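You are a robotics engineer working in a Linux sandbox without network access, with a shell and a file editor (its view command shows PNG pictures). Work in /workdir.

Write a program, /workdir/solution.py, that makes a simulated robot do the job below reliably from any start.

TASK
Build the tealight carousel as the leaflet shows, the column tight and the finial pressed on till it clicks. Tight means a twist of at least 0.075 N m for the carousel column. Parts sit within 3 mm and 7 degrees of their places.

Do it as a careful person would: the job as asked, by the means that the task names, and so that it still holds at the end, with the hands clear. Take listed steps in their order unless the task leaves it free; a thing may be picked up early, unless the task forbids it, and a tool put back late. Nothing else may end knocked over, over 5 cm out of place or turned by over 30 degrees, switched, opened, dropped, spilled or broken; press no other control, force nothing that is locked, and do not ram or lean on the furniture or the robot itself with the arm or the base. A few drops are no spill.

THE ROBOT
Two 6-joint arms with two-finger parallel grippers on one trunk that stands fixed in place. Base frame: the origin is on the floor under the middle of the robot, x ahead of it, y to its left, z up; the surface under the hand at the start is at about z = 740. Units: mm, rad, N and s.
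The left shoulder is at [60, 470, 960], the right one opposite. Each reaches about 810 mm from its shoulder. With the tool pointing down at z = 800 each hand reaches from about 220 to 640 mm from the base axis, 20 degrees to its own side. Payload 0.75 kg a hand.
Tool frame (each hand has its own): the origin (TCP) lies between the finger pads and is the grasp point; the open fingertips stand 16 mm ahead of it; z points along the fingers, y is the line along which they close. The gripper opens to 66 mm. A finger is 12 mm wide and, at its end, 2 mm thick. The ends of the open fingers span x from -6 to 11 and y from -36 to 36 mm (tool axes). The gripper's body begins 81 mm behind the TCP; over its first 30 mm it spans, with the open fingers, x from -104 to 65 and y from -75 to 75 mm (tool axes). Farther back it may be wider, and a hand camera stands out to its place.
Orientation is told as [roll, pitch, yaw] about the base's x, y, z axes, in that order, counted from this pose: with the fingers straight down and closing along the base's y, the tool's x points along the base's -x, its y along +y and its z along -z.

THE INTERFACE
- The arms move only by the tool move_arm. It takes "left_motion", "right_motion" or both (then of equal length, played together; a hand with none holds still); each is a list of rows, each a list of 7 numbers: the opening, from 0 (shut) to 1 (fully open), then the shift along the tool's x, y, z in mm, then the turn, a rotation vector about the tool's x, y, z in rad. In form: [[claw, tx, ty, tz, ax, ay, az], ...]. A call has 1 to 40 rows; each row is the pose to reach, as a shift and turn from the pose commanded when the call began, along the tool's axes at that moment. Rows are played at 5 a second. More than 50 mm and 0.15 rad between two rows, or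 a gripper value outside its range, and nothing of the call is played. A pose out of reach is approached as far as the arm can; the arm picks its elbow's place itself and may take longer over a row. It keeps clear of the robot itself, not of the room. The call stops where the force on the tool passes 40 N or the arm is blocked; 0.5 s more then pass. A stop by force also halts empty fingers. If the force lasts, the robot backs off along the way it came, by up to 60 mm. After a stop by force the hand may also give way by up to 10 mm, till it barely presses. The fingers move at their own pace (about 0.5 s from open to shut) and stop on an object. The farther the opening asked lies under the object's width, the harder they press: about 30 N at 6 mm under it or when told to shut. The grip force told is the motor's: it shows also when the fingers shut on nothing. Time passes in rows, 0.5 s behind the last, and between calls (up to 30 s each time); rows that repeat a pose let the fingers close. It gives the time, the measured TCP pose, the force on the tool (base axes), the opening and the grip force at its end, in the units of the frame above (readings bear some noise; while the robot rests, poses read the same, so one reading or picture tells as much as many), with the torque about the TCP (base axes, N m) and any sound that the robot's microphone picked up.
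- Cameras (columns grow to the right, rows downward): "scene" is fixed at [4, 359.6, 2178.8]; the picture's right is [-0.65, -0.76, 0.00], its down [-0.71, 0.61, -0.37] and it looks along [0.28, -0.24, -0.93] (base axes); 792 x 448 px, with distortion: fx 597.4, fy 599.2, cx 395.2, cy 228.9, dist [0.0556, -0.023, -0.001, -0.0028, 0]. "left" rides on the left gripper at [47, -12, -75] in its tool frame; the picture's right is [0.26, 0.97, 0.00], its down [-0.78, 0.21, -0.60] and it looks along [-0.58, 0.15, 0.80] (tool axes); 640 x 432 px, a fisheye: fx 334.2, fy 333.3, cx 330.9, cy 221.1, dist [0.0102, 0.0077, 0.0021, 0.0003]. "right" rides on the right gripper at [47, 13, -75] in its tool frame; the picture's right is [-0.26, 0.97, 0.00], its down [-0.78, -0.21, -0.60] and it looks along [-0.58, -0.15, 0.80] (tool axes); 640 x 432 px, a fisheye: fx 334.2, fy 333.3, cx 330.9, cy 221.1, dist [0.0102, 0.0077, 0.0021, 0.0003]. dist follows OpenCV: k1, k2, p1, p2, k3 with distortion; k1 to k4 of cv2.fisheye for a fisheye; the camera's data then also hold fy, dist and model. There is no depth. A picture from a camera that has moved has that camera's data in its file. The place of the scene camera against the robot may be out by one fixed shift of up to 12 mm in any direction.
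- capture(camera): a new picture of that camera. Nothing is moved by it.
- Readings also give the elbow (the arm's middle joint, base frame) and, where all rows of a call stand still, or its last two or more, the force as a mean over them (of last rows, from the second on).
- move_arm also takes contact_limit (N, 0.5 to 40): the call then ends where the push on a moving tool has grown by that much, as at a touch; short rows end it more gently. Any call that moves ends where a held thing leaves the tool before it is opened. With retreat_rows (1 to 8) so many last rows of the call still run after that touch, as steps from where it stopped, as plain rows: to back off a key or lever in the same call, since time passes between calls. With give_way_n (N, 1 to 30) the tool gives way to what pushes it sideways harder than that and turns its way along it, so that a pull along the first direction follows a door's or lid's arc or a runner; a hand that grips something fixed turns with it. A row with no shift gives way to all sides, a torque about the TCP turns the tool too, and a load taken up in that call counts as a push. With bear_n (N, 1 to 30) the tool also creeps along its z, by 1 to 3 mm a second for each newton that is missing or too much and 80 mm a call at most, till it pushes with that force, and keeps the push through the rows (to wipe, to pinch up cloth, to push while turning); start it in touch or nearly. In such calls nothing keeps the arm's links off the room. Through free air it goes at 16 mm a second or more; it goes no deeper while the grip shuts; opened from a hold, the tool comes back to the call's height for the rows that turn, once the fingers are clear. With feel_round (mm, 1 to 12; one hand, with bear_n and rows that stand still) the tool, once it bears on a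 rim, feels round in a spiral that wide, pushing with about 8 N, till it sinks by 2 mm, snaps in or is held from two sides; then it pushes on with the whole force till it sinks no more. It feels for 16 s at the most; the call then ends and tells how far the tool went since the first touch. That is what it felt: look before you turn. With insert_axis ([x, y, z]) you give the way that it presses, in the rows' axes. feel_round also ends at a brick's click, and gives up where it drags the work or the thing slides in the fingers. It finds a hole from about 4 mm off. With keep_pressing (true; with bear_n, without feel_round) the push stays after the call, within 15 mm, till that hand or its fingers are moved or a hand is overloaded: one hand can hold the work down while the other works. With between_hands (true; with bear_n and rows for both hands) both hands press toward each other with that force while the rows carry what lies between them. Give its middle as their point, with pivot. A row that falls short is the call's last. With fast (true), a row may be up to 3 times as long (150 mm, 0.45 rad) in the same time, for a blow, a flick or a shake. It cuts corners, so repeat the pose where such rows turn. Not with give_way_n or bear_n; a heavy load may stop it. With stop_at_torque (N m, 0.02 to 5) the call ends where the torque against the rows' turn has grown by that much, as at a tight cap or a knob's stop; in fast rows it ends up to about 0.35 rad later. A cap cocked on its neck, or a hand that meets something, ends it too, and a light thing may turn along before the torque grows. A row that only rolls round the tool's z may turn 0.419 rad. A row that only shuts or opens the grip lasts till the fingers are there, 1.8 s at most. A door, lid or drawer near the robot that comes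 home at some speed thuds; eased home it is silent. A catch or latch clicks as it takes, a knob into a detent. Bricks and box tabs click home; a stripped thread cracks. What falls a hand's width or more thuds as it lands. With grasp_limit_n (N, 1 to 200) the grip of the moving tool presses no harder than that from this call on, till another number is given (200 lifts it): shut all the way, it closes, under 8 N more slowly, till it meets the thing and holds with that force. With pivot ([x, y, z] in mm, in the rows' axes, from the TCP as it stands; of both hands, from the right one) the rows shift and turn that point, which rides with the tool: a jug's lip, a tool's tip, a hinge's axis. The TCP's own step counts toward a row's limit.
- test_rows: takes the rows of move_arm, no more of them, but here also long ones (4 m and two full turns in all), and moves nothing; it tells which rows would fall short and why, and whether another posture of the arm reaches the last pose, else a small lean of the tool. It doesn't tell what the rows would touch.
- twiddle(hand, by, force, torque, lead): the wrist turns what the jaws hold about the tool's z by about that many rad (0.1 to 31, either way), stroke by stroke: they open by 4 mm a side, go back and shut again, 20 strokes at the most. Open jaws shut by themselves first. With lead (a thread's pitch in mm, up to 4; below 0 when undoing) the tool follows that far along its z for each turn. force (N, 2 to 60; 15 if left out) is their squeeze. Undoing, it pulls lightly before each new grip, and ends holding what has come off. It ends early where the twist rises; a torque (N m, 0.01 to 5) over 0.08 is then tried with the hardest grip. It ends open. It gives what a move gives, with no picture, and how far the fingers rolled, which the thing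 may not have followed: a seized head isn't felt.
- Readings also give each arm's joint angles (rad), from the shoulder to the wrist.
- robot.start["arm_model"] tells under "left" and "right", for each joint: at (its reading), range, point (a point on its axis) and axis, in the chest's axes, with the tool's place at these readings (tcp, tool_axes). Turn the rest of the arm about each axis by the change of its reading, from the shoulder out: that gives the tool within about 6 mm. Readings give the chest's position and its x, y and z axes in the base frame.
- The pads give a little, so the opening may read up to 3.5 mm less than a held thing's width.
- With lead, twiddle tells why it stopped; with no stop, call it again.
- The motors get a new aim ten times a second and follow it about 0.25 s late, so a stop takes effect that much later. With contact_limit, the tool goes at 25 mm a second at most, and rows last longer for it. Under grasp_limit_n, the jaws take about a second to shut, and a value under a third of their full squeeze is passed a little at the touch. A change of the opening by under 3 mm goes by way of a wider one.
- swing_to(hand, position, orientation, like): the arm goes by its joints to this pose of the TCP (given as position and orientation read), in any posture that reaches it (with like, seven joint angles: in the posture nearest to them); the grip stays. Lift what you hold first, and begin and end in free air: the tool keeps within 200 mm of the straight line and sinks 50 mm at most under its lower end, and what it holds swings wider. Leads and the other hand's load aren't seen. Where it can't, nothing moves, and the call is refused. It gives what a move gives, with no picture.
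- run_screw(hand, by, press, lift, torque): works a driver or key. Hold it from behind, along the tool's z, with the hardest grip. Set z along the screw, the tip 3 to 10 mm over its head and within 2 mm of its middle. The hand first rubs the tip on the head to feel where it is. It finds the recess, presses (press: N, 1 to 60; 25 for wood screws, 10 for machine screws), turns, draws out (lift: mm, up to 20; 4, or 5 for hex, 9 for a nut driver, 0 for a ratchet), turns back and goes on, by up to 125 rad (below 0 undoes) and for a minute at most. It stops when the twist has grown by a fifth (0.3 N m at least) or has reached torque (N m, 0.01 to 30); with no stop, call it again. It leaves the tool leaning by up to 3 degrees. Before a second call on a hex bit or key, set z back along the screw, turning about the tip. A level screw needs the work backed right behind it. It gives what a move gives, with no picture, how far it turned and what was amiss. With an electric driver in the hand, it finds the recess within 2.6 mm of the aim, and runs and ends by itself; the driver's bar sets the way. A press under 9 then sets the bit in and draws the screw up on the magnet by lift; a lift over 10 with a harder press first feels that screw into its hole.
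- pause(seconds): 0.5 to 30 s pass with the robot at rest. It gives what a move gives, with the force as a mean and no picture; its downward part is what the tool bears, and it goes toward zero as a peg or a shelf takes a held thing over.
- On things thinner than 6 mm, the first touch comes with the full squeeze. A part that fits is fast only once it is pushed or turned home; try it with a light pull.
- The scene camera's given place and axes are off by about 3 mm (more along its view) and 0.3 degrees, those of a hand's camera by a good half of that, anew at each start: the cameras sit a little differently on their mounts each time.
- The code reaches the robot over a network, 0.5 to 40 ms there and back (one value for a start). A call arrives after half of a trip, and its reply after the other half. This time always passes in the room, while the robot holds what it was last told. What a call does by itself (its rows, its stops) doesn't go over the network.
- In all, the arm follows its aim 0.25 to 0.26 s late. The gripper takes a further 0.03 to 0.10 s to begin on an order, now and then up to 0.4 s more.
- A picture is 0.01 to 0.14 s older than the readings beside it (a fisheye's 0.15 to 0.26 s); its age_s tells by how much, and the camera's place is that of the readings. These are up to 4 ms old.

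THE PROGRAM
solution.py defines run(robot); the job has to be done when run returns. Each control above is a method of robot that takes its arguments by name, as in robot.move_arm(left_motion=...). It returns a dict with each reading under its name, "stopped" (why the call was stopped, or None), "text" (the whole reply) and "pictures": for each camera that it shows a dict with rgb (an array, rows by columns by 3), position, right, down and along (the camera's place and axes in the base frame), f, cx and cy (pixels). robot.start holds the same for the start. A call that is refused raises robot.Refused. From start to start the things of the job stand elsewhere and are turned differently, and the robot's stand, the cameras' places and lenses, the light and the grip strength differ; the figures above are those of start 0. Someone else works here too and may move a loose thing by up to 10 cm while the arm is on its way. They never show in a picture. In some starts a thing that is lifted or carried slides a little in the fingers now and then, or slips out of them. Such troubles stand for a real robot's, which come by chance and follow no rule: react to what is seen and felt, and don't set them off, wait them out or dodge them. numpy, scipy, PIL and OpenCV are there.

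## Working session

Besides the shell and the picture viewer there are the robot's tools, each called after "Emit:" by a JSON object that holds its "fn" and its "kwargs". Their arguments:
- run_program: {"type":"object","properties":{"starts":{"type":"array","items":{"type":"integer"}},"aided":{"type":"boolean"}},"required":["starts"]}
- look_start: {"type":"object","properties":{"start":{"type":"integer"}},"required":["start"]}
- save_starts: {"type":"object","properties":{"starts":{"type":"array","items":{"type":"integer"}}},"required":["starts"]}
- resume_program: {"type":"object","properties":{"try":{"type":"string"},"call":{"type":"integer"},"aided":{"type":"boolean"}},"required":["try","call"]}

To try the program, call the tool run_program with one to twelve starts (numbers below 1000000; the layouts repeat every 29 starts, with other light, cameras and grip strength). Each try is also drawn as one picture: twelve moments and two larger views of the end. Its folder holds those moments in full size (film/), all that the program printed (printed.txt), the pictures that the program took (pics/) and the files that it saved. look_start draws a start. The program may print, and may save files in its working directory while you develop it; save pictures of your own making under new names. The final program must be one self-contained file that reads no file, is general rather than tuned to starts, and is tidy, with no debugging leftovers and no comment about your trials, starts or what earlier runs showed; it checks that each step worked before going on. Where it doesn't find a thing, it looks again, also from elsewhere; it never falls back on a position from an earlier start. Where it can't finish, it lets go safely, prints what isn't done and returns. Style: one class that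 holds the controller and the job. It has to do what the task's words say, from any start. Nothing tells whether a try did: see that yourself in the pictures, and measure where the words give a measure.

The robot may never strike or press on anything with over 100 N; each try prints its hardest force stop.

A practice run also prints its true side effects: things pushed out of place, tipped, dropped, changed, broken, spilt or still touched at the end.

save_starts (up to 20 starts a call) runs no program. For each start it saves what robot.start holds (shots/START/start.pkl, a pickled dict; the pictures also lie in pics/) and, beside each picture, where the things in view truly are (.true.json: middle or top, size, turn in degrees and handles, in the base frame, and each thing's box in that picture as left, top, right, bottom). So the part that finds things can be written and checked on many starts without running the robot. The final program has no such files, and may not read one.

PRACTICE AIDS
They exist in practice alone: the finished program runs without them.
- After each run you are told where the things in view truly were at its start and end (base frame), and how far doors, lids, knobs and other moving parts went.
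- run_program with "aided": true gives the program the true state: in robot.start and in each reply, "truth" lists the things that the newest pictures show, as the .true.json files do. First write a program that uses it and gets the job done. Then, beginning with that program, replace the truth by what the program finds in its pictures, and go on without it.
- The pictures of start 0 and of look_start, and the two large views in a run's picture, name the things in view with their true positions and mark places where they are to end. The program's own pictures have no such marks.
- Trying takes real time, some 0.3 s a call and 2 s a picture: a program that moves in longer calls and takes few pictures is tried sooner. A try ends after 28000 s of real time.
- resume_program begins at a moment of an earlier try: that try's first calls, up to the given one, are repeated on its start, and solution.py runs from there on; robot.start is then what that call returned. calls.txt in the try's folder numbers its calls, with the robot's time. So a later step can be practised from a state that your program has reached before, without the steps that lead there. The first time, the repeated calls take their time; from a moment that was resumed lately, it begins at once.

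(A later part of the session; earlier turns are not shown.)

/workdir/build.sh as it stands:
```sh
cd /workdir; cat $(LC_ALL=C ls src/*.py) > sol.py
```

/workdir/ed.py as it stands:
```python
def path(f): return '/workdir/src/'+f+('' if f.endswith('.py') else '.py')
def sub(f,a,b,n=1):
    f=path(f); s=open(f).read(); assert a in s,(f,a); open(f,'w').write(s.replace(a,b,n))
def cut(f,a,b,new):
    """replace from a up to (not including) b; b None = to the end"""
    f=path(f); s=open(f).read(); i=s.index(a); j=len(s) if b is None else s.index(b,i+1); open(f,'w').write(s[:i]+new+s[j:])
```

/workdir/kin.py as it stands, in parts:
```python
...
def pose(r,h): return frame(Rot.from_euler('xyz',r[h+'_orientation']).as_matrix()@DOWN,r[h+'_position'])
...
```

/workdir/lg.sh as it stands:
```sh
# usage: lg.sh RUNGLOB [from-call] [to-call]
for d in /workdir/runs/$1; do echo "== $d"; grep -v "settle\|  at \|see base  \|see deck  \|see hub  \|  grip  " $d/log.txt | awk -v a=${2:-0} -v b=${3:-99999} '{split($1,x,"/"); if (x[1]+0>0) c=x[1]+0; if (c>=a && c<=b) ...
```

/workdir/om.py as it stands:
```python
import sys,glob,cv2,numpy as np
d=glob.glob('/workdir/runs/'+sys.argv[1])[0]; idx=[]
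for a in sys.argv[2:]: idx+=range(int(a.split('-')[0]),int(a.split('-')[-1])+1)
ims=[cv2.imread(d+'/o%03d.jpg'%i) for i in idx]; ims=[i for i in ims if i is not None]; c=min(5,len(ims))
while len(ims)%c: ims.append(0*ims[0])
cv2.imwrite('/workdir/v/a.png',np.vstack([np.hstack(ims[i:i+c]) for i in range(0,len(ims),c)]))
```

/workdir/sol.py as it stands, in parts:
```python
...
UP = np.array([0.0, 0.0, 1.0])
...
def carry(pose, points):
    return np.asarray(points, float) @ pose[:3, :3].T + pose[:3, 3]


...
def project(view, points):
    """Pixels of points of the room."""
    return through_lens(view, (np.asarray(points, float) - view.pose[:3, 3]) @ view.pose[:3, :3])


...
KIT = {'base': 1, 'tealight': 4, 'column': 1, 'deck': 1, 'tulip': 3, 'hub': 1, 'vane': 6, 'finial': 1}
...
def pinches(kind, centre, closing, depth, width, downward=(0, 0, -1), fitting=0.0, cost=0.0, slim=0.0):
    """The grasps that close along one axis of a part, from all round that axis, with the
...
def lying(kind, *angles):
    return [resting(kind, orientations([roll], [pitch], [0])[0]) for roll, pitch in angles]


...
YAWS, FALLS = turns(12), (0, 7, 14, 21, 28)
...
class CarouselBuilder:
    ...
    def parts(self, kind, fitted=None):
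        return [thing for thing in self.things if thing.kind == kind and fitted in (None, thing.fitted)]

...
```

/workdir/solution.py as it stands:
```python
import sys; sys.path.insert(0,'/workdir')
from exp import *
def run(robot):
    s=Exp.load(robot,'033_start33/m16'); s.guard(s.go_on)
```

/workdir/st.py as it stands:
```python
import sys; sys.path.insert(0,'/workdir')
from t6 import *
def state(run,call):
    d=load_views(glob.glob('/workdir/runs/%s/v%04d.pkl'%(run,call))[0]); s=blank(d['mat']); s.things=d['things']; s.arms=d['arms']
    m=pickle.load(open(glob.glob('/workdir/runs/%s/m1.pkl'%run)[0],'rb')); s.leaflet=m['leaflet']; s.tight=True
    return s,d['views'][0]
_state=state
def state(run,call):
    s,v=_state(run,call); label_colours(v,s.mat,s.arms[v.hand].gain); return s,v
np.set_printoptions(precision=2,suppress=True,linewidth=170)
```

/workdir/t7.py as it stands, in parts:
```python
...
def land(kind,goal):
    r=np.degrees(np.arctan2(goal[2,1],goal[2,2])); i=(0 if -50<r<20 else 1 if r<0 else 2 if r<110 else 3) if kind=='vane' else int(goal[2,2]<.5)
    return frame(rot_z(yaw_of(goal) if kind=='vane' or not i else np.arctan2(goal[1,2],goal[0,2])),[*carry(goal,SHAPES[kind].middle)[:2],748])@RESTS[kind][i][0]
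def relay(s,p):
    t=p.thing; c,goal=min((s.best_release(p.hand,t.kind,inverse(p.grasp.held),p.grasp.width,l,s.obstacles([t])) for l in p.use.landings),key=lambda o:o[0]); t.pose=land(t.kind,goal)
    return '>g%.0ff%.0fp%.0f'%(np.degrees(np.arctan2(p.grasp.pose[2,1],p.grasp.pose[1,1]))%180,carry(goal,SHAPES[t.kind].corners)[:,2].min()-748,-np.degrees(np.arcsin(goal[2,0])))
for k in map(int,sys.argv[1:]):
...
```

```bash
cd /workdir && sh lg.sh 034_start33; cat runs/034_start33/play.txt | awk '{print $1,$2,$3,$4,$5,$6,$7,$8,$9,$10,"|",$17,$18,$19,"|",$20,$21,$22,$23}' | head -70
```

```text
== /workdir/runs/034_start33
697/1013s MARK m17 add vane
697/1013s PICK vane left lean -180 w14 cost 46.0 open 19 [424. 414. 752.] roll 138 relay
701/1034s   see vane  [-0.1  0.8 -0.2  1.3  0.3 -0.7] t0.57 a0.88 s0.38 n169 [o0]
712/1046s  lay down
722/1068s  find vane 2 0.80 [499. 222. 762.] [165.  -0. -34.] [o2]
722/1068s PICK vane left lean -180 w14 cost 48.1 open 19 [538. 415. 752.] roll 139 relay
724/1084s   see vane  [-0.3  0.7 -0.1  0.3  0.2 -0.7] t0.75 a0.88 s0.67 n174 [o3]
734/1095s  lay down
744/1118s  find vane 2 0.81 [569. 282. 762.] [165.  -0.  -4.] [o5]
748/1140s  find vane 2 0.83 [499. 222. 762.] [165.  -0. -34.] [o6]
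752/1150s  find vane 2 0.82 [569. 282. 762.] [165.  -0.  -4.] [o7]
752/1150s TROUBLE Trouble('no vane can be grasped')
756/1172s  find vane 2 0.83 [499. 222. 761.] [166.  -0. -34.] [o8]
760/1182s  find vane 2 0.82 [569. 282. 761.] [165.  -0.  -4.] [o9]
760/1182s TROUBLE Trouble('no vane can be grasped')
764/1204s  find vane 2 0.83 [499. 222. 761.] [165.  -0. -33.] [o10]
768/1215s  find vane 2 0.82 [569. 282. 762.] [165.  -0.  -4.] [o11]
768/1215s TROUBLE Trouble('no vane can be grasped')
772/1237s  find vane 2 0.81 [499. 222. 761.] [165.  -0. -33.] [o12]
776/1247s  find vane 2 0.83 [569. 282. 762.] [165.   0.  -4.] [o13]
776/1247s TROUBLE Trouble('no vane can be grasped')
780/1269s  find vane 2 0.82 [499. 222. 761.] [166.  -0. -34.] [o14]
784/1279s  find vane 2 0.81 [569. 282. 762.] [165.   0.  -4.] [o15]
784/1279s TROUBLE Trouble('no vane can be grasped')
788/1301s  find vane 2 0.82 [499. 222. 761.] [166.  -0. -34.] [o16]
792/1312s  find vane 2 0.84 [569. 282. 762.] [165.  -0.  -4.] [o17]
792/1312s TROUBLE Trouble('no vane can be grasped')
796/1334s  find vane 2 0.83 [499. 222. 761.] [165.  -0. -33.] [o18]
800/1344s  find vane 2 0.83 [569. 282. 761.] [165.  -0.  -4.] [o19]
800/1344s TROUBLE Trouble('no vane can be grasped')
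804/1366s  find vane 2 0.83 [499. 222. 761.] [166.  -0. -34.] [o20]
808/1376s  find vane 2 0.84 [569. 282. 761.] [165.  -0.  -4.] [o21]
808/1376s TROUBLE Trouble('no vane can be grasped')
Traceback (most recent call last):
  File "/workdir/exp.py", line 97, in guard
    try: f()
         ~^^
  File "/workdir/runs/034_start33/sol.py", line 1979, in go_on
    self.persist(self.add, kind)
    ~~~~~~~~~~~~^^^^^^^^^^^^^^^^
  File "/workdir/exp.py", line 91, in persist
    def persist(s,step,*a): s.mark(step.__name__+' '+' '.join(a)); return super().persist(step,*a)
                                                                          ~~~~~~~~~~~~~~~^^^^^^^^^
  File "/workdir/runs/034_start33/sol.py", line 2000, in persist
    raise Trouble('no try worked')
sol.Trouble: no try worked
699 r 1 23 0.0771 -0.4174 2.1909 0.0727 1.3486 0.1224 | 291.4 -448.1 998.1 | 2.7 1.1 -0.1 20.6
700 l 1 11 -0.2945 0.4883 1.8215 0.2814 1.0097 -0.6604 | 446.6 394.8 803.8 | -2.9 0.8 0.3 19.8
702 l 1 4 -0.2946 0.5357 1.8278 0.3165 0.9776 -0.6829 | 445.6 399.4 784.6 | -2.9 0.4 -0.2 19.8
703 l 1 3 -0.2939 0.5436 1.8287 0.3293 0.9665 -0.6847 | 447.0 400.8 781.5 | -1.7 0.2 2.3 19.8
704 l 1 2 -0.2943 0.5489 1.8269 0.3326 0.9639 -0.6883 | 447.5 400.8 779.8 | -2.6 0.4 1.9 19.8
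705 l 1 2 -0.2945 0.5498 1.8278 0.3331 0.9653 -0.6864 | 446.8 401.1 779.4 | -2.6 0.5 2.0 19.8
706 l 1 6 -0.2944 0.5902 1.8271 0.3697 0.9378 -0.7209 | 447.7 405.2 764.1 | -0.9 -0.7 2.6 19.8
707 l 1 3 -0.2952 0.6029 1.8288 0.3840 0.9361 -0.7334 | 446.3 407.4 759.5 | -3.5 0.0 5.2 19.9
708 l 1 4 -0.2756 0.5904 1.8392 0.3464 0.9023 -0.6972 | 447.8 407.5 759.4 | 2.7 -2.6 -1.9 19.8
709 l 1 2 -0.2762 0.5906 1.8392 0.3475 0.9105 -0.6935 | 446.4 408.3 759.7 | -1.8 0.6 -0.3 19.8
711 l 1 5 -0.2763 0.5224 1.8392 0.3268 0.9724 -0.6705 | 446.3 408.0 787.9 | -0.6 -0.1 -1.1 13.2
713 l 1 18 -0.2638 0.7292 1.4362 -0.6788 1.0086 0.6311 | 519.3 227.7 800.4 | -2.7 1.3 -0.3 13.2
714 l 1 8 -0.2633 0.7878 1.4259 -0.7111 0.9649 0.6694 | 522.6 225.8 774.9 | 4.9 -1.5 -1.6 13.2
715 l 1 1 -0.2634 0.7883 1.4258 -0.7100 0.9659 0.6679 | 522.3 225.9 774.6 | 1.7 -1.1 -0.8 13.2
717 l 1 7 -0.2182 0.7030 1.4402 -0.6826 1.0508 0.6535 | 523.9 247.2 813.9 | 0.2 0.5 0.9 28.3
719 l 1 25 -0.6675 0.4495 1.4808 0.4971 1.1094 1.6774 | 502.3 216.9 924.0 | 0.9 -0.3 -1.2 66.0
721 l 1 17 -0.2203 0.3686 1.6454 -0.3381 1.0431 1.1795 | 492.5 307.3 896.3 | 2.9 -1.9 -0.9 66.0
723 l 1 21 -0.2046 0.8748 1.0863 0.2109 1.4007 -0.7071 | 565.4 401.2 802.5 | -4.0 0.2 0.0 19.7
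725 l 1 4 -0.1960 0.8956 1.1159 0.2208 1.3482 -0.7056 | 564.1 407.2 783.6 | 1.7 1.1 -1.4 19.7
726 l 1 2 -0.1963 0.9023 1.1151 0.2257 1.3452 -0.7053 | 564.0 408.0 780.5 | 0.9 0.5 1.8 19.7
727 l 1 6 -0.1961 0.9355 1.1134 0.2541 1.3353 -0.7151 | 562.2 413.8 765.1 | -0.9 0.6 1.9 19.7
728 l 1 3 -0.1965 0.9437 1.1146 0.2611 1.3326 -0.7214 | 561.2 415.0 760.9 | -2.3 0.5 1.2 19.7
729 l 1 4 -0.1845 0.9245 1.1461 0.2318 1.2843 -0.7141 | 562.5 414.7 759.8 | 6.2 -1.0 -1.4 19.7
730 l 1 2 -0.1845 0.9249 1.1416 0.2320 1.3019 -0.7050 | 560.7 415.4 761.4 | -7.8 1.5 0.8 19.7
731 l 1 2 -0.1844 0.9273 1.1400 0.2314 1.2989 -0.7042 | 561.3 415.2 760.4 | -6.1 0.8 2.7 19.7
733 l 1 5 -0.1834 0.8760 1.1394 0.2255 1.3479 -0.6933 | 561.2 415.2 788.1 | -1.1 -0.2 -0.9 13.1
735 l 1 16 -0.1354 0.7409 1.4039 -0.6798 0.8236 0.2745 | 590.3 295.7 803.8 | 3.8 -0.4 -0.3 13.1
736 l 1 8 -0.1345 0.7903 1.4133 -0.7093 0.7855 0.3263 | 587.3 296.6 776.3 | -4.3 0.1 -0.3 13.1
737 l 1 1 -0.1343 0.7906 1.4128 -0.7091 0.7858 0.3263 | 587.4 296.7 776.3 | -1.1 -0.5 -0.3 13.1
739 l 1 7 -0.0950 0.6802 1.4679 -0.6841 0.8499 0.3194 | 579.2 316.7 817.3 | 1.7 0.2 -0.3 28.5
741 l 1 30 -0.4397 0.4936 1.3994 0.4486 1.0305 1.9124 | 571.5 299.0 926.0 | -2.7 1.4 -1.5 65.8
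743 l 1 19 -0.0715 0.4460 1.5264 -0.3152 1.0549 1.0577 | 540.2 374.7 894.4 | 4.3 0.3 -0.2 65.8
745 l 1 21 -0.6537 0.3743 1.5946 0.4707 0.9381 1.9162 | 498.6 211.7 926.7 | 1.5 0.0 -0.3 65.8
747 l 1 19 -0.2554 0.3608 1.6604 -0.3317 1.0310 1.1472 | 485.1 293.9 895.5 | 0.6 -0.7 -0.5 65.8
749 l 1 17 -0.4690 0.5245 1.3482 0.4503 1.0611 1.8957 | 573.4 282.4 925.9 | 0.0 0.1 -0.8 65.8
751 l 1 19 -0.1046 0.4505 1.5180 -0.3110 1.0523 1.0152 | 539.9 359.1 894.8 | 3.6 0.3 0.9 65.8
753 l 1 21 -0.6538 0.3743 1.5935 0.4721 0.9370 1.9148 | 499.1 211.4 927.2 | 1.4 -0.4 0.1 65.8
755 l 1 19 -0.2545 0.3601 1.6596 -0.3340 1.0279 1.1510 | 486.1 293.8 896.2 | 3.0 -1.3 0.0 65.8
757 l 1 17 -0.4704 0.5277 1.3476 0.4519 1.0521 1.8962 | 574.5 280.7 924.8 | 6.0 -3.9 0.0 65.8
759 l 1 19 -0.1046 0.4499 1.5195 -0.3124 1.0517 1.0191 | 539.6 358.9 894.6 | 4.2 0.1 -0.5 65.8
761 l 1 21 -0.6559 0.3795 1.5891 0.4664 0.9373 1.9132 | 498.8 209.3 925.7 | 3.1 -3.6 -0.8 65.8
763 l 1 19 -0.2525 0.3597 1.6609 -0.3355 1.0276 1.1549 | 486.1 294.5 896.1 | 2.6 -0.3 -0.6 65.8
765 l 1 17 -0.4687 0.5219 1.3551 0.4499 1.0502 1.8945 | 573.4 281.9 925.3 | 3.0 -1.6 1.2 65.8
767 l 1 19 -0.1069 0.4435 1.5253 -0.3099 1.0521 1.0135 | 537.9 358.4 895.8 | -1.2 0.1 -1.1 65.8
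769 l 1 21 -0.6532 0.3737 1.5964 0.4684 0.9336 1.9130 | 498.7 211.3 926.3 | -0.7 0.6 0.3 65.8
771 l 1 19 -0.2563 0.3587 1.6625 -0.3299 1.0276 1.1473 | 485.2 293.8 895.7 | 0.6 0.6 -1.1 65.8
773 l 1 17 -0.4688 0.5219 1.3513 0.4479 1.0601 1.8950 | 572.7 282.4 926.1 | -0.3 -0.5 0.1 65.8
775 l 1 19 -0.1070 0.4517 1.5109 -0.3067 1.0585 1.0081 | 540.5 358.4 895.9 | 4.6 -0.1 0.9 65.8
777 l 1 21 -0.6551 0.3787 1.5895 0.4686 0.9370 1.9119 | 499.3 209.9 926.1 | 2.8 -1.8 -0.3 65.8
779 l 1 19 -0.2574 0.3618 1.6591 -0.3341 1.0262 1.1496 | 485.9 292.4 895.6 | 2.6 -0.5 -0.7 65.8
781 l 1 17 -0.4693 0.5261 1.3455 0.4494 1.0667 1.8962 | 573.0 282.6 925.8 | -3.7 2.1 -0.8 65.8
783 l 1 19 -0.1060 0.4484 1.5165 -0.3113 1.0550 1.0141 | 539.9 358.3 896.2 | 4.9 -0.3 -0.5 65.8
785 l 1 21 -0.6570 0.3767 1.5923 0.4699 0.9387 1.9119 | 498.2 209.9 926.2 | 2.8 -1.8 0.9 65.8
787 l 1 19 -0.2563 0.3576 1.6629 -0.3309 1.0299 1.1438 | 484.5 293.8 896.1 | -0.7 0.4 -0.9 65.8
789 l 1 17 -0.4704 0.5205 1.3543 0.4511 1.0598 1.8932 | 572.1 282.3 926.1 | 0.0 0.5 -0.6 65.8
791 l 1 19 -0.1073 0.4529 1.5122 -0.3078 1.0580 1.0157 | 540.2 358.1 895.1 | 1.6 -0.1 -2.0 65.8
793 l 1 21 -0.6568 0.3724 1.5960 0.4693 0.9323 1.9118 | 498.1 209.5 927.3 | 1.8 -2.4 0.7 65.8
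795 l 1 19 -0.2542 0.3567 1.6657 -0.3363 1.0286 1.1513 | 484.2 294.0 896.0 | 0.6 0.3 -0.8 65.8
797 l 1 17 -0.4715 0.5233 1.3507 0.4500 1.0583 1.8949 | 572.8 280.9 925.8 | 0.9 -0.5 0.3 65.8
799 l 1 19 -0.1076 0.4500 1.5152 -0.3103 1.0607 1.0118 | 538.9 357.6 895.6 | -0.5 0.6 0.1 65.8
801 l 1 21 -0.6583 0.3759 1.5965 0.4711 0.9324 1.9061 | 497.7 209.1 925.5 | 1.7 -2.5 0.1 65.8
803 l 1 19 -0.2528 0.3602 1.6615 -0.3358 1.0287 1.1522 | 485.6 294.4 895.6 | -0.3 0.2 -0.7 65.8
805 l 1 17 -0.4704 0.5255 1.3498 0.4479 1.0573 1.8963 | 573.0 281.2 924.9 | 0.2 -0.3 -1.1 65.8
807 l 1 19 -0.1059 0.4489 1.5184 -0.3070 1.0560 1.0143 | 539.0 359.1 895.3 | -1.1 0.2 -0.6 65.8
```

View /workdir/runs/034_start33/film.png

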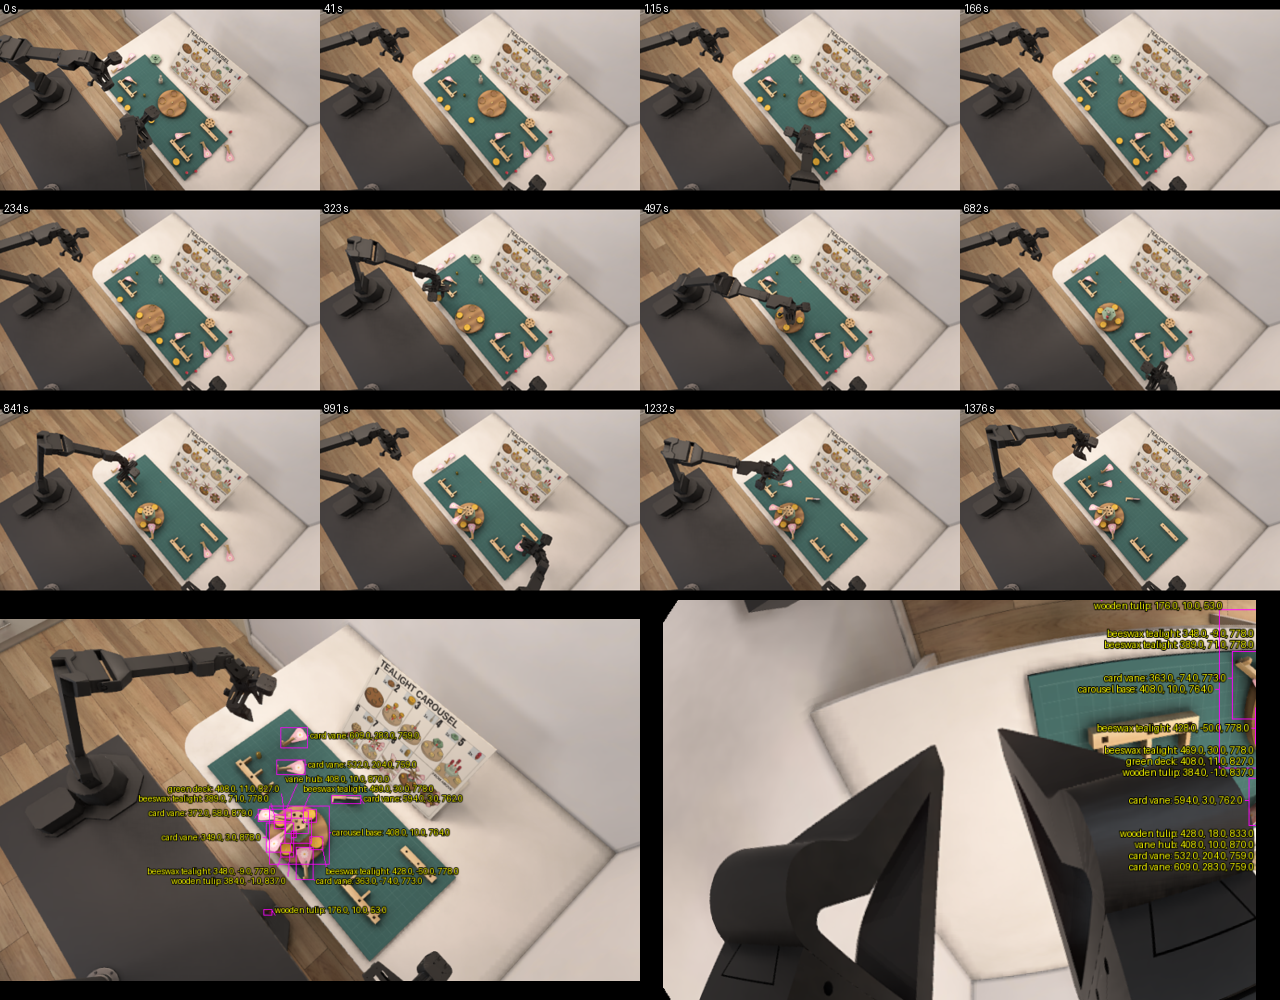

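```bash
cd /workdir && cat > /tmp/e.py <<'E'
import sys; sys.path.insert(0,'/workdir')
from ed import sub,cut
sub('b4_reach',"""             + [grasp for x, roll in""","""             + pinches('vane', (0, 0, -8), X, 3.5, 6.8, UP) + pinches('vane', (0, 0, -8), -X, 3.5, 6.8, UP)
             + [grasp for x, roll in""")
cut('b4_reach',"# The poses in which a part may be laid","YAWS, FALLS","""# The poses in which a part may come to rest, the most useful first, each with those from which it
# tips into that pose. A vane lies on its blade, on a side or on its back.
RESTS = {kind: [lying(kind, (0, 0))] for kind in KIT}
RESTS.update({kind: [lying(kind, (0, 0)), lying(kind, (0, pitch))]
              for kind, pitch in (('tulip', 88), ('finial', 90), ('column', 90))})
RESTS['vane'] = [lying('vane', (-32, 11.3), (-43, 4), (-15, 3), (0, 3), (12, 8), (-36, 36), (-36, 48), (-36, 60)),
                 lying('vane', (-87, -13), (-103, -13), (-117, -13)), lying('vane', (165, 0), (180, 0)),
                 lying('vane', (138, 0)), lying('vane', (93, -13))]
""")
sub('d_plan',"enumerate(RESTS[kind])]","enumerate(RESTS[kind][:3])]")
E
python /tmp/e.py; sh build.sh; sed -i "s/0 if -50<r<20 else 1 if r<0 else 2 if r<110 else 3/0 if -50<r<20 else 1 if -130<r<0 else 2/; s/'>g%.0ff%.0fp%.0f'%(np.degrees(np.arctan2(p.grasp.pose\[2,1\],p.grasp.pose\[1,1\]))%180,/'>g%.0fr%.0ff%.0fp%.0f'%(-1 if abs(p.grasp.pose[0,1])>.9 else np.degrees(np.arctan2(p.grasp.pose[2,1],p.grasp.pose[1,1]))%180,np.degrees(np.arctan2(goal[2,1],goal[2,2])),/" t7.py
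(python t7.py 4 > /tmp/o1 2>&1 &) ; python t7.py 21; sleep 15; cat /tmp/o1
```

```text
21 mat [452.  -9.] base [356.  -6.] te8>g0r0f0p-0 | tu l-12 l-24 l-24 | va L4@-6 R8@-2 L8@-2 R18@-87>g90r-43f7p4 R5@-32 L26@-87>g60r-32f0p11 L5@-32 R39@138>g-1r165f0p-0 R30@165>g-1r-117f0p-13 R22@-87>g90r-43f7p4 R21@-32>g60r-32f0p11 R6@-32 70s
4 mat [490.   7.] base [388. -18.] te9>g0r0f0p-0 | tu l-12 l-12 l-24 | va R4@5 L4@-0 R6@-32 R18@-32>g60r-32f0p11 R5@-32 L36@139>g-1r-117f21p-13 L21@-87>g90r-43f7p4 L7@-32 L41@138>g-1r165f0p-0 L36@165>g-1r-117f0p-13 L21@-87>g90r-43f7p4 L9@-32 62s
```

```bash
cd /workdir && cp full.py solution.py && cat solution.py
```

```text
import sys; sys.path.insert(0,'/workdir')
from exp import *
def run(robot):
    s=Exp(robot); s.guard(s.work)
```

Emit:
{"fn": "run_program", "kwargs": {"starts": [62,50,40,32,36,37]}}

```text
start 62: the program ran to its end; ended at 1273 s after 833 calls; force stops 0; side effects: none; picture: runs/035_start62/film.png
truly, at the start (base frame, mm): beeswax tealight middle [343.0, 144.0, 756.0], turned 105.0 degrees; beeswax tealight middle [405.0, -14.0, 756.0], turned 103.0 degrees; beeswax tealight middle [358.0, -288.0, 756.0], turned 81.0 degrees; beeswax tealight middle [341.0, 219.0, 756.0], turned -142.0 degrees; carousel base middle [573.0, -14.0, 764.0], turned 173.0 degrees; green deck middle [707.0, 309.0, 758.0], turned -12.0 degrees; wooden tulip middle [406.0, -393.0, 759.0], turned 168.0 degrees; wooden tulip middle [713.0, -371.0, 759.0], turned -118.0 degrees; wooden tulip middle [362.0, -366.0, 767.0], turned 102.0 degrees; vane hub middle [661.0, -256.0, 758.0], turned -3.0 degrees; card vane middle [463.0, 422.0, 750.0], turned 6.0 degrees; card vane middle [477.0, 278.0, 760.0],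 turned 102.0 degrees; card vane middle [575.0, 434.0, 750.0], turned 22.0 degrees; card vane middle [618.0, -445.0, 747.0], turned -122.0 degrees; card vane middle [488.0, -203.0, 761.0], turned 152.0 degrees; card vane middle [529.0, -345.0, 755.0], turned -110.0 degrees
truly, at the end (base frame, mm): beeswax tealight middle [378.0, 60.0, 778.0], turned 49.0 degrees; beeswax tealight middle [353.0, -26.0, 778.0], turned -139.0 degrees; beeswax tealight middle [440.0, -51.0, 778.0], turned -25.0 degrees; beeswax tealight middle [465.0, 35.0, 778.0], turned -77.0 degrees; carousel base middle [408.0, 5.0, 764.0], turned 163.0 degrees; green deck middle [408.0, 4.0, 827.0], turned -26.0 degrees; wooden tulip middle [386.0, -11.0, 837.0], turned 108.0 degrees; wooden tulip middle [407.0, 31.0, 837.0], turned -36.0 degrees; vane hub middle [408.0, 5.0, 870.0], turned 9.0 degrees; card vane middle [429.0, 61.0, 881.0], turned 69.0 degrees; card vane middle [370.0, 51.0, 881.0], turned 129.0 degrees; card vane middle [467.0, 15.0, 881.0], turned 9.0 degrees; card vane middle [446.0, -41.0, 881.0], turned -51.0 degrees; card vane middle [349.0, -4.0, 881.0], turned -171.0 degrees; card vane middle [387.0, -51.0, 881.0], turned -111.0 degrees; carousel column middle [408.0, 5.0, 830.0], turned -111.0 degrees
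The carousel is built.
end 833 1273s cpu 133 {'base': 1, 'tealight': 4, 'column': 1, 'deck': 1, 'tulip': 3, 'hub': 1, 'vane': 6, 'finial': 1}

start 50: the program ran to its end; ended at 1238 s after 793 calls; force stops 0; side effects: none; picture: runs/035_start50/film.png
truly, at the start (base frame, mm): beeswax tealight middle [270.0, 87.0, 754.0], turned 58.0 degrees; beeswax tealight middle [492.0, -212.0, 756.0], turned -42.0 degrees; beeswax tealight middle [370.0, 73.0, 756.0], turned 24.0 degrees; beeswax tealight middle [307.0, -317.0, 756.0], turned -57.0 degrees; carousel base middle [529.0, 16.0, 764.0], turned 89.0 degrees; green deck middle [435.0, 428.0, 757.0], turned 17.0 degrees; wooden tulip middle [603.0, -431.0, 759.0], turned 110.0 degrees; wooden tulip middle [650.0, -368.0, 759.0], turned 120.0 degrees; wooden tulip middle [604.0, -158.0, 767.0], turned -86.0 degrees; vane hub middle [748.0, -250.0, 750.0], turned 59.0 degrees; card vane middle [517.0, 291.0, 762.0], turned -10.0 degrees; card vane middle [404.0, 255.0, 769.0], turned 0.0 degrees; card vane middle [353.0, 173.0, 759.0], turned -18.0 degrees; card vane middle [405.0, -195.0, 769.0], turned 0.0 degrees; card vane middle [366.0, -437.0, 750.0], turned -157.0 degrees; card vane middle [493.0, -280.0, 762.0], turned 2.0 degrees
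truly, at the end (base frame, mm): beeswax tealight middle [412.0, 54.0, 778.0], turned 146.0 degrees; beeswax tealight middle [407.0, -35.0, 778.0], turned -21.0 degrees; beeswax tealight middle [322.0, 59.0, 778.0], turned 19.0 degrees; beeswax tealight middle [318.0, -30.0, 778.0], turned -83.0 degrees; carousel base middle [365.0, 12.0, 764.0], turned 87.0 degrees; green deck middle [365.0, 12.0, 827.0], turned -114.0 degrees; wooden tulip middle [354.0, -13.0, 837.0], turned 171.0 degrees; wooden tulip middle [349.0, 33.0, 837.0], turned 88.0 degrees; wooden tulip middle [392.0, 15.0, 837.0], turned -108.0 degrees; vane hub middle [365.0, 12.0, 870.0], turned 135.0 degrees; card vane middle [322.0, 54.0, 881.0], turned 135.0 degrees; card vane middle [307.0, -4.0, 881.0], turned -165.0 degrees; card vane middle [380.0, 69.0, 881.0], turned 75.0 degrees; card vane middle [349.0, -46.0, 881.0], turned -105.0 degrees; card vane middle [423.0, 27.0, 881.0], turned 15.0 degrees; card vane middle [407.0, -31.0, 881.0], turned -45.0 degrees
The carousel is built.
end 793 1238s cpu 158 {'base': 1, 'tealight': 4, 'column': 1, 'deck': 1, 'tulip': 3, 'hub': 1, 'vane': 6, 'finial': 1}

start 40: the program ran to its end; ended at 1524 s after 872 calls; force stops 0; side effects: none; picture: runs/035_start40/film.png
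truly, at the start (base frame, mm): beeswax tealight middle [577.0, 203.0, 756.0], turned 136.0 degrees; beeswax tealight middle [330.0, 39.0, 756.0], turned 26.0 degrees; beeswax tealight middle [403.0, 57.0, 756.0], turned 25.0 degrees; beeswax tealight middle [426.0, -62.0, 756.0], turned -114.0 degrees; carousel base middle [570.0, -71.0, 764.0], turned -176.0 degrees; green deck middle [685.0, 236.0, 760.0], turned -174.0 degrees; wooden tulip middle [587.0, -410.0, 767.0], turned -114.0 degrees; wooden tulip middle [515.0, -468.0, 759.0], turned -108.0 degrees; wooden tulip middle [689.0, -338.0, 759.0], turned -55.0 degrees; vane hub middle [518.0, 91.0, 758.0], turned 74.0 degrees; card vane middle [436.0, 280.0, 761.0], turned 165.0 degrees; card vane middle [478.0, 186.0, 755.0], turned -11.0 degrees; card vane middle [550.0, 346.0, 751.0], turned -167.0 degrees; card vane middle [571.0, -301.0, 755.0], turned -125.0 degrees; card vane middle [340.0, -178.0, 753.0], turned 143.0 degrees; card vane middle [656.0, -442.0, 752.0], turned -101.0 degrees
truly, at the end (base frame, mm): beeswax tealight middle [452.0, -52.0, 778.0], turned 135.0 degrees; beeswax tealight middle [452.0, 39.0, 778.0], turned -1.0 degrees; beeswax tealight middle [361.0, 39.0, 778.0], turned 15.0 degrees; beeswax tealight middle [361.0, -51.0, 778.0], turned -109.0 degrees; carousel base middle [406.0, -6.0, 764.0], turned 180.0 degrees; green deck middle [406.0, -6.0, 827.0], turned -179.0 degrees; wooden tulip middle [379.0, -6.0, 837.0], turned -161.0 degrees; wooden tulip middle [419.0, 18.0, 837.0], turned -14.0 degrees; vane hub middle [406.0, -6.0, 870.0], turned 95.0 degrees; card vane middle [436.0, 282.0, 761.0], turned 164.0 degrees; card vane middle [479.0, 186.0, 755.0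], turned -11.0 degrees; card vane middle [550.0, 346.0, 751.0], turned -167.0 degrees; card vane middle [572.0, -301.0, 755.0], turned -125.0 degrees; card vane middle [470.0, -148.0, 755.0], turned 148.0 degrees; card vane middle [655.0, -443.0, 751.0], turned -101.0 degrees; carousel column middle [406.0, -6.0, 830.0], turned -65.0 degrees
Not done, as no try worked: 6 x vane not fitted, 1 x finial not fitted.
end 872 1524s cpu 104 {'base': 1, 'tealight': 4, 'column': 1, 'deck': 1, 'tulip': 3, 'hub': 1}

start 32: the program ran to its end; ended at 1222 s after 796 calls; force stops 0; side effects: none; picture: runs/035_start32/film.png
truly, at the start (base frame, mm): beeswax tealight middle [354.0, -161.0, 756.0], turned -85.0 degrees; beeswax tealight middle [301.0, -86.0, 756.0], turned 84.0 degrees; beeswax tealight middle [299.0, -296.0, 756.0], turned -149.0 degrees; beeswax tealight middle [292.0, -158.0, 756.0], turned -123.0 degrees; carousel base middle [489.0, -117.0, 764.0], turned 8.0 degrees; green deck middle [646.0, 179.0, 759.0], turned 53.0 degrees; wooden tulip middle [513.0, -245.0, 767.0], turned -87.0 degrees; wooden tulip middle [541.0, -311.0, 767.0], turned 55.0 degrees; wooden tulip middle [367.0, -478.0, 767.0], turned 168.0 degrees; vane hub middle [616.0, -405.0, 758.0], turned 169.0 degrees; card vane middle [306.0, 126.0, 752.0], turned -23.0 degrees; card vane middle [412.0, 113.0, 765.0], turned 107.0 degrees; card vane middle [354.0, 305.0, 751.0], turned 34.0 degrees; card vane middle [427.0, -339.0, 760.0], turned 95.0 degrees; card vane middle [512.0, -517.0, 747.0], turned 172.0 degrees; card vane middle [338.0, -406.0, 755.0], turned -105.0 degrees
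truly, at the end (base frame, mm): beeswax tealight middle [310.0, -82.0, 778.0], turned -63.0 degrees; beeswax tealight middle [399.0, -78.0, 778.0], turned -24.0 degrees; beeswax tealight middle [395.0, 13.0, 778.0], turned -40.0 degrees; beeswax tealight middle [305.0, 8.0, 778.0], turned 142.0 degrees; carousel base middle [352.0, -36.0, 764.0], turned 3.0 degrees; green deck middle [352.0, -36.0, 827.0], turned -30.0 degrees; wooden tulip middle [328.0, -50.0, 837.0], turned -78.0 degrees; wooden tulip middle [376.0, -50.0, 837.0], turned 175.0 degrees; wooden tulip middle [352.0, -9.0, 837.0], turned 79.0 degrees; vane hub middle [351.0, -36.0, 870.0], turned -177.0 degrees; card vane middle [384.0, -86.0, 881.0], turned -57.0 degrees; card vane middle [319.0, 15.0, 881.0], turned 123.0 degrees; card vane middle [379.0, 17.0, 881.0], turned 63.0 degrees; card vane middle [324.0, -89.0, 881.0], turned -117.0 degrees; card vane middle [292.0, -38.0, 881.0], turned -177.0 degrees; card vane middle [411.0, -33.0, 881.0], turned 3.0 degrees
The carousel is built.
end 796 1222s cpu 124 {'base': 1, 'tealight': 4, 'column': 1, 'deck': 1, 'tulip': 3, 'hub': 1, 'vane': 6, 'finial': 1}

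start 36: the program ran to its end; ended at 1163 s after 768 calls; force stops 0; side effects: none; picture: runs/035_start36/film.png
truly, at the start (base frame, mm): beeswax tealight middle [293.0, 153.0, 756.0], turned -7.0 degrees; beeswax tealight middle [330.0, 254.0, 756.0], turned 162.0 degrees; beeswax tealight middle [316.0, 67.0, 756.0], turned -49.0 degrees; beeswax tealight middle [312.0, -45.0, 756.0], turned 37.0 degrees; carousel base middle [484.0, 0.0, 764.0], turned -90.0 degrees; green deck middle [639.0, 349.0, 759.0], turned -8.0 degrees; wooden tulip middle [615.0, 24.0, 767.0], turned -1.0 degrees; wooden tulip middle [499.0, -299.0, 767.0], turned -21.0 degrees; wooden tulip middle [282.0, -281.0, 767.0], turned 30.0 degrees; vane hub middle [512.0, -175.0, 758.0], turned 77.0 degrees; card vane middle [405.0, 315.0, 769.0], turned 0.0 degrees; card vane middle [516.0, 412.0, 754.0], turned -6.0 degrees; card vane middle [403.0, 192.0, 770.0], turned -102.0 degrees; card vane middle [639.0, -355.0, 751.0], turned -47.0 degrees; card vane middle [481.0, -429.0, 747.0], turned -160.0 degrees; card vane middle [357.0, -317.0, 769.0], turned -145.0 degrees
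truly, at the end (base frame, mm): beeswax tealight middle [330.0, 57.0, 778.0], turned 24.0 degrees; beeswax tealight middle [416.0, -37.0, 778.0], turned 110.0 degrees; beeswax tealight middle [420.0, 53.0, 778.0], turned -124.0 degrees; beeswax tealight middle [325.0, -33.0, 778.0], turned -34.0 degrees; carousel base middle [372.0, 10.0, 764.0], turned -93.0 degrees; green deck middle [373.0, 9.0, 827.0], turned -127.0 degrees; wooden tulip middle [363.0, 34.0, 837.0], turned -40.0 degrees; wooden tulip middle [356.0, -12.0, 837.0], turned 68.0 degrees; wooden tulip middle [399.0, 6.0, 837.0], turned -109.0 degrees; vane hub middle [372.0, 10.0, 870.0], turned 84.0 degrees; card vane middle [379.0, 69.0, 881.0], turned 84.0 degrees; card vane middle [421.0, -25.0, 881.0], turned -36.0 degrees; card vane middle [324.0, 45.0, 881.0], turned 144.0 degrees; card vane middle [427.0, 34.0, 881.0], turned 24.0 degrees; card vane middle [318.0, -15.0, 881.0], turned -156.0 degrees; card vane middle [366.0, -50.0, 881.0], turned -96.0 degrees
The carousel is built.
end 768 1163s cpu 111 {'base': 1, 'tealight': 4, 'column': 1, 'deck': 1, 'tulip': 3, 'hub': 1, 'vane': 6, 'finial': 1}

start 37: the program ran to its end; ended at 1734 s after 1085 calls; force stops 0; side effects: none; picture: runs/035_start37/film.png
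truly, at the start (base frame, mm): beeswax tealight middle [512.0, 134.0, 756.0], turned 103.0 degrees; beeswax tealight middle [482.0, 198.0, 756.0], turned -173.0 degrees; beeswax tealight middle [478.0, -131.0, 756.0], turned -11.0 degrees; beeswax tealight middle [303.0, -243.0, 756.0], turned 38.0 degrees; carousel base middle [484.0, 0.0, 764.0], turned -90.0 degrees; green deck middle [523.0, 274.0, 761.0], turned 87.0 degrees; wooden tulip middle [320.0, -84.0, 767.0], turned 157.0 degrees; wooden tulip middle [615.0, -354.0, 767.0], turned 27.0 degrees; wooden tulip middle [508.0, -430.0, 759.0], turned 128.0 degrees; vane hub middle [516.0, -325.0, 758.0], turned -26.0 degrees; card vane middle [489.0, 420.0, 751.0], turned 123.0 degrees; card vane middle [387.0, 408.0, 751.0], turned 43.0 degrees; card vane middle [293.0, 222.0, 762.0], turned 85.0 degrees; card vane middle [297.0, -153.0, 752.0], turned -47.0 degrees; card vane middle [324.0, 113.0, 762.0], turned 88.0 degrees; card vane middle [380.0, -398.0, 753.0], turned -19.0 degrees
truly, at the end (base frame, mm): beeswax tealight middle [421.0, 55.0, 778.0], turned 72.0 degrees; beeswax tealight middle [332.0, 62.0, 778.0], turned 166.0 degrees; beeswax tealight middle [414.0, -34.0, 778.0], turned -12.0 degrees; beeswax tealight middle [325.0, -28.0, 778.0], turned 7.0 degrees; carousel base middle [373.0, 13.0, 764.0], turned -94.0 degrees; green deck middle [373.0, 13.0, 827.0], turned 92.0 degrees; wooden tulip middle [396.0, 5.0, 839.0], turned -137.0 degrees; wooden tulip middle [371.0, 39.0, 837.0], turned 110.0 degrees; wooden tulip middle [352.0, 20.0, 833.0], turned 149.0 degrees; vane hub middle [549.0, 241.0, 767.0], turned -14.0 degrees; card vane middle [489.0, 420.0, 751.0], turned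 122.0 degrees; card vane middle [484.0, 240.0, 762.0], turned 161.0 degrees; card vane middle [565.0, 182.0, 768.0], turned -73.0 degrees; card vane middle [508.0, 196.0, 768.0], turned -135.0 degrees; card vane middle [486.0, -219.0, 755.0], turned -121.0 degrees; card vane middle [453.0, -139.0, 755.0], turned -150.0 degrees
Not done, as no try worked: 4 x vane not fitted, 1 x finial not fitted.
end 1085 1734s cpu 157 {'base': 1, 'tealight': 4, 'column': 1, 'deck': 1, 'tulip': 3, 'hub': 1, 'vane': 2}
```

```bash
cd /workdir; for r in 62 50 40 32 36 37; do echo == $r; grep -h "TROUBLE" runs/035_start$r/log.txt | cut -c1-100 | head -14; done; W=190 sh lg.sh 035_start40 540 640
```

```text
== 62
== 50
== 40
548/830s TROUBLE Trouble('the hub does not show')
583/902s TROUBLE Trouble('the hub does not show')
616/976s TROUBLE Trouble('the hub does not show')
653/1051s TROUBLE Trouble('the hub does not show')
686/1126s TROUBLE Trouble('the hub does not show')
722/1202s TROUBLE Trouble('the hub does not show')
758/1276s TROUBLE Trouble('the hub does not show')
792/1347s TROUBLE Trouble('the hub does not show')
825/1418s TROUBLE Trouble('the hub does not show')
860/1493s TROUBLE Trouble('the hub does not show')
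== 32
84/181s TROUBLE Trouble('the finial is no longer there')
501/762s TROUBLE Trouble('the fingers missed the vane')
== 36
== 37
238/364s TROUBLE Trouble('the column does not go in')
397/590s TROUBLE Trouble('the arm was stopped on its way')
632/889s TROUBLE Trouble('the arm was stopped on its way')
819/1191s TROUBLE Trouble('the vane is not fully in')
834/1212s TROUBLE Trouble('the fingers do not get round the vane')
860/1251s TROUBLE Trouble('the hub does not show')
883/1310s TROUBLE Trouble('the vane has shifted in the fingers')
914/1379s TROUBLE Trouble('the hub does not show')
949/1447s TROUBLE Trouble('the hub does not show')
982/1515s TROUBLE Trouble('the hub does not show')
1014/1579s TROUBLE Trouble('the hub does not show')
1044/1641s TROUBLE Trouble('the hub does not show')
1073/1702s TROUBLE Trouble('the hub does not show')
== /workdir/runs/035_start40
541/809s   see hub NO [0. 0. 0. 0. 0. 0.] t0.00 a0.00 s0.00 n0 [o107]
548/830s TROUBLE Trouble('the hub does not show')
548/830s  lay down
559/855s  find vane 2 0.85 [ 505. -166.  761.] [-33.  12. 150.] [o108]
559/855s PICK vane right lean 24 w7 cost 8.1 open 21 [ 505. -166.  761.] roll -33 
561/859s   see vane  [ 0.1  0.2  0.1 -0.4  0.4  0.3] t0.83 a0.85 s0.85 n160 [o109]
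577/885s   see hub NO [0. 0. 0. 0. 0. 0.] t0.00 a0.00 s0.00 n0 [o113]
583/902s TROUBLE Trouble('the hub does not show')
583/902s  lay down
594/928s  find vane 2 0.84 [ 504. -169.  761.] [-32.  12. 150.] [o114]
594/928s PICK vane right lean 24 w7 cost 8.0 open 21 [ 504. -169.  761.] roll -32 
596/933s   see vane  [ 0.1  0.3 -0.   0.1 -0.3  0.1] t0.80 a0.82 s0.82 n163 [o115]
609/955s   see hub NO [0. 0. 0. 0. 0. 0.] t0.00 a0.00 s0.00 n0 [o119]
616/976s TROUBLE Trouble('the hub does not show')
616/976s  lay down
627/1001s  find vane 2 0.86 [ 506. -166.  761.] [-34.  12. 150.] [o120]
627/1001s PICK vane right lean 24 w7 cost 8.1 open 21 [ 506. -166.  761.] roll -34 
629/1006s   see vane  [ 0.   0.3 -0.  -1.1  0.5  0. ] t0.81 a0.84 s0.82 n163 [o121]
```

```bash
cd /workdir && awk -F/ '$1>=520 && $1<=548' runs/035_start40/log.txt | cut -c1-170; python om.py 035_start40 103-107; python - <<'E'
import sys; sys.path.insert(0,'/workdir')
from st import *
s,v=state('035_start40',541)
im=v.rgb.copy()
h=s.parts('hub')[0]
for u in project(v,carry(h.pose,SHAPES['hub'].points)): cv2.circle(im,(int(u[0]),int(u[1])),1,(0,0,255),-1)
a=cv2.imread('v/a.png'); im=cv2.resize(im[:,:,::-1],None,fx=1.5,fy=1.5)
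cv2.imwrite('v/a.png',np.vstack([a,np.hstack([im,np.zeros((im.shape[0],a.shape[1]-im.shape[1],3),np.uint8)])]))
E
```

```text
520/771s   pressed left -0.2 33.8(0.8;-1) 28.1(1.2;-2) 26.9(0.5;-3) 20.2(0.4;-1) 12.3(0.8;0) 4.7(0.3;1) -0.1(0.1;-0) -0.2(0.2;2) -0.2(0.1;4)
524/775s   see base  [ 0.1 -0.  -0.  -0.   0.  -3.6] t0.87 a0.92 s0.92 n64 [o99]
524/775s   see deck  [-0.  0. -0. -0. -0.  0.] t0.81 a0.86 s0.85 n83 [o100]
524/775s   see hub  [ 0. -0. -0. -0. -0.  0.] t0.96 a0.99 s0.97 n265 [o101]
524/775s   SEAT hub [ 0.2 -0.2 -0.2 -0.3 -0.2 -0. ] t0.96 a0.99 s0.96 n265 [o102]
524/775s MARK m12 add vane
524/775s PICK vane right lean 24 w7 cost 10.1 open 16 [ 374. -199.  760.] roll -46 
527/785s   see vane  [-0.   0.4  0.   1.3 -1.1  0.7] t0.83 a0.84 s0.86 n172 [o103]
530/789s    settle 2 0.5 0.6 turn [-0.4 -0.5 -0.5] trim [ 0.4 -0.6]
534/794s    settle 4 0.3 0.7 turn [-0.4 -0.3 -0.6] trim [ 2.  -2.8]
534/794s   at [-0.1  0.2  0.5  0.4  0.3  0.6]
537/796s   grip  [ 0.   0.   0.1 -0.1 -0.2 -0.2] t0.81 a0.88 s0.81 n104 w5.9 1 [o104]
541/809s   grip  [ 0.1 -0.  -0.1 -0.2 -0.  -0.1] t0.78 a0.80 s0.82 n103 w5.9 1 [o105]
541/809s   see base  [-0.1 -0.   0.   0.  -0.   0.8] t0.90 a0.93 s0.97 n72 [o106]
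541/809s   see hub NO [0. 0. 0. 0. 0. 0.] t0.00 a0.00 s0.00 n0 [o107]
548/830s TROUBLE Trouble('the hub does not show')
548/830s  lay down
```

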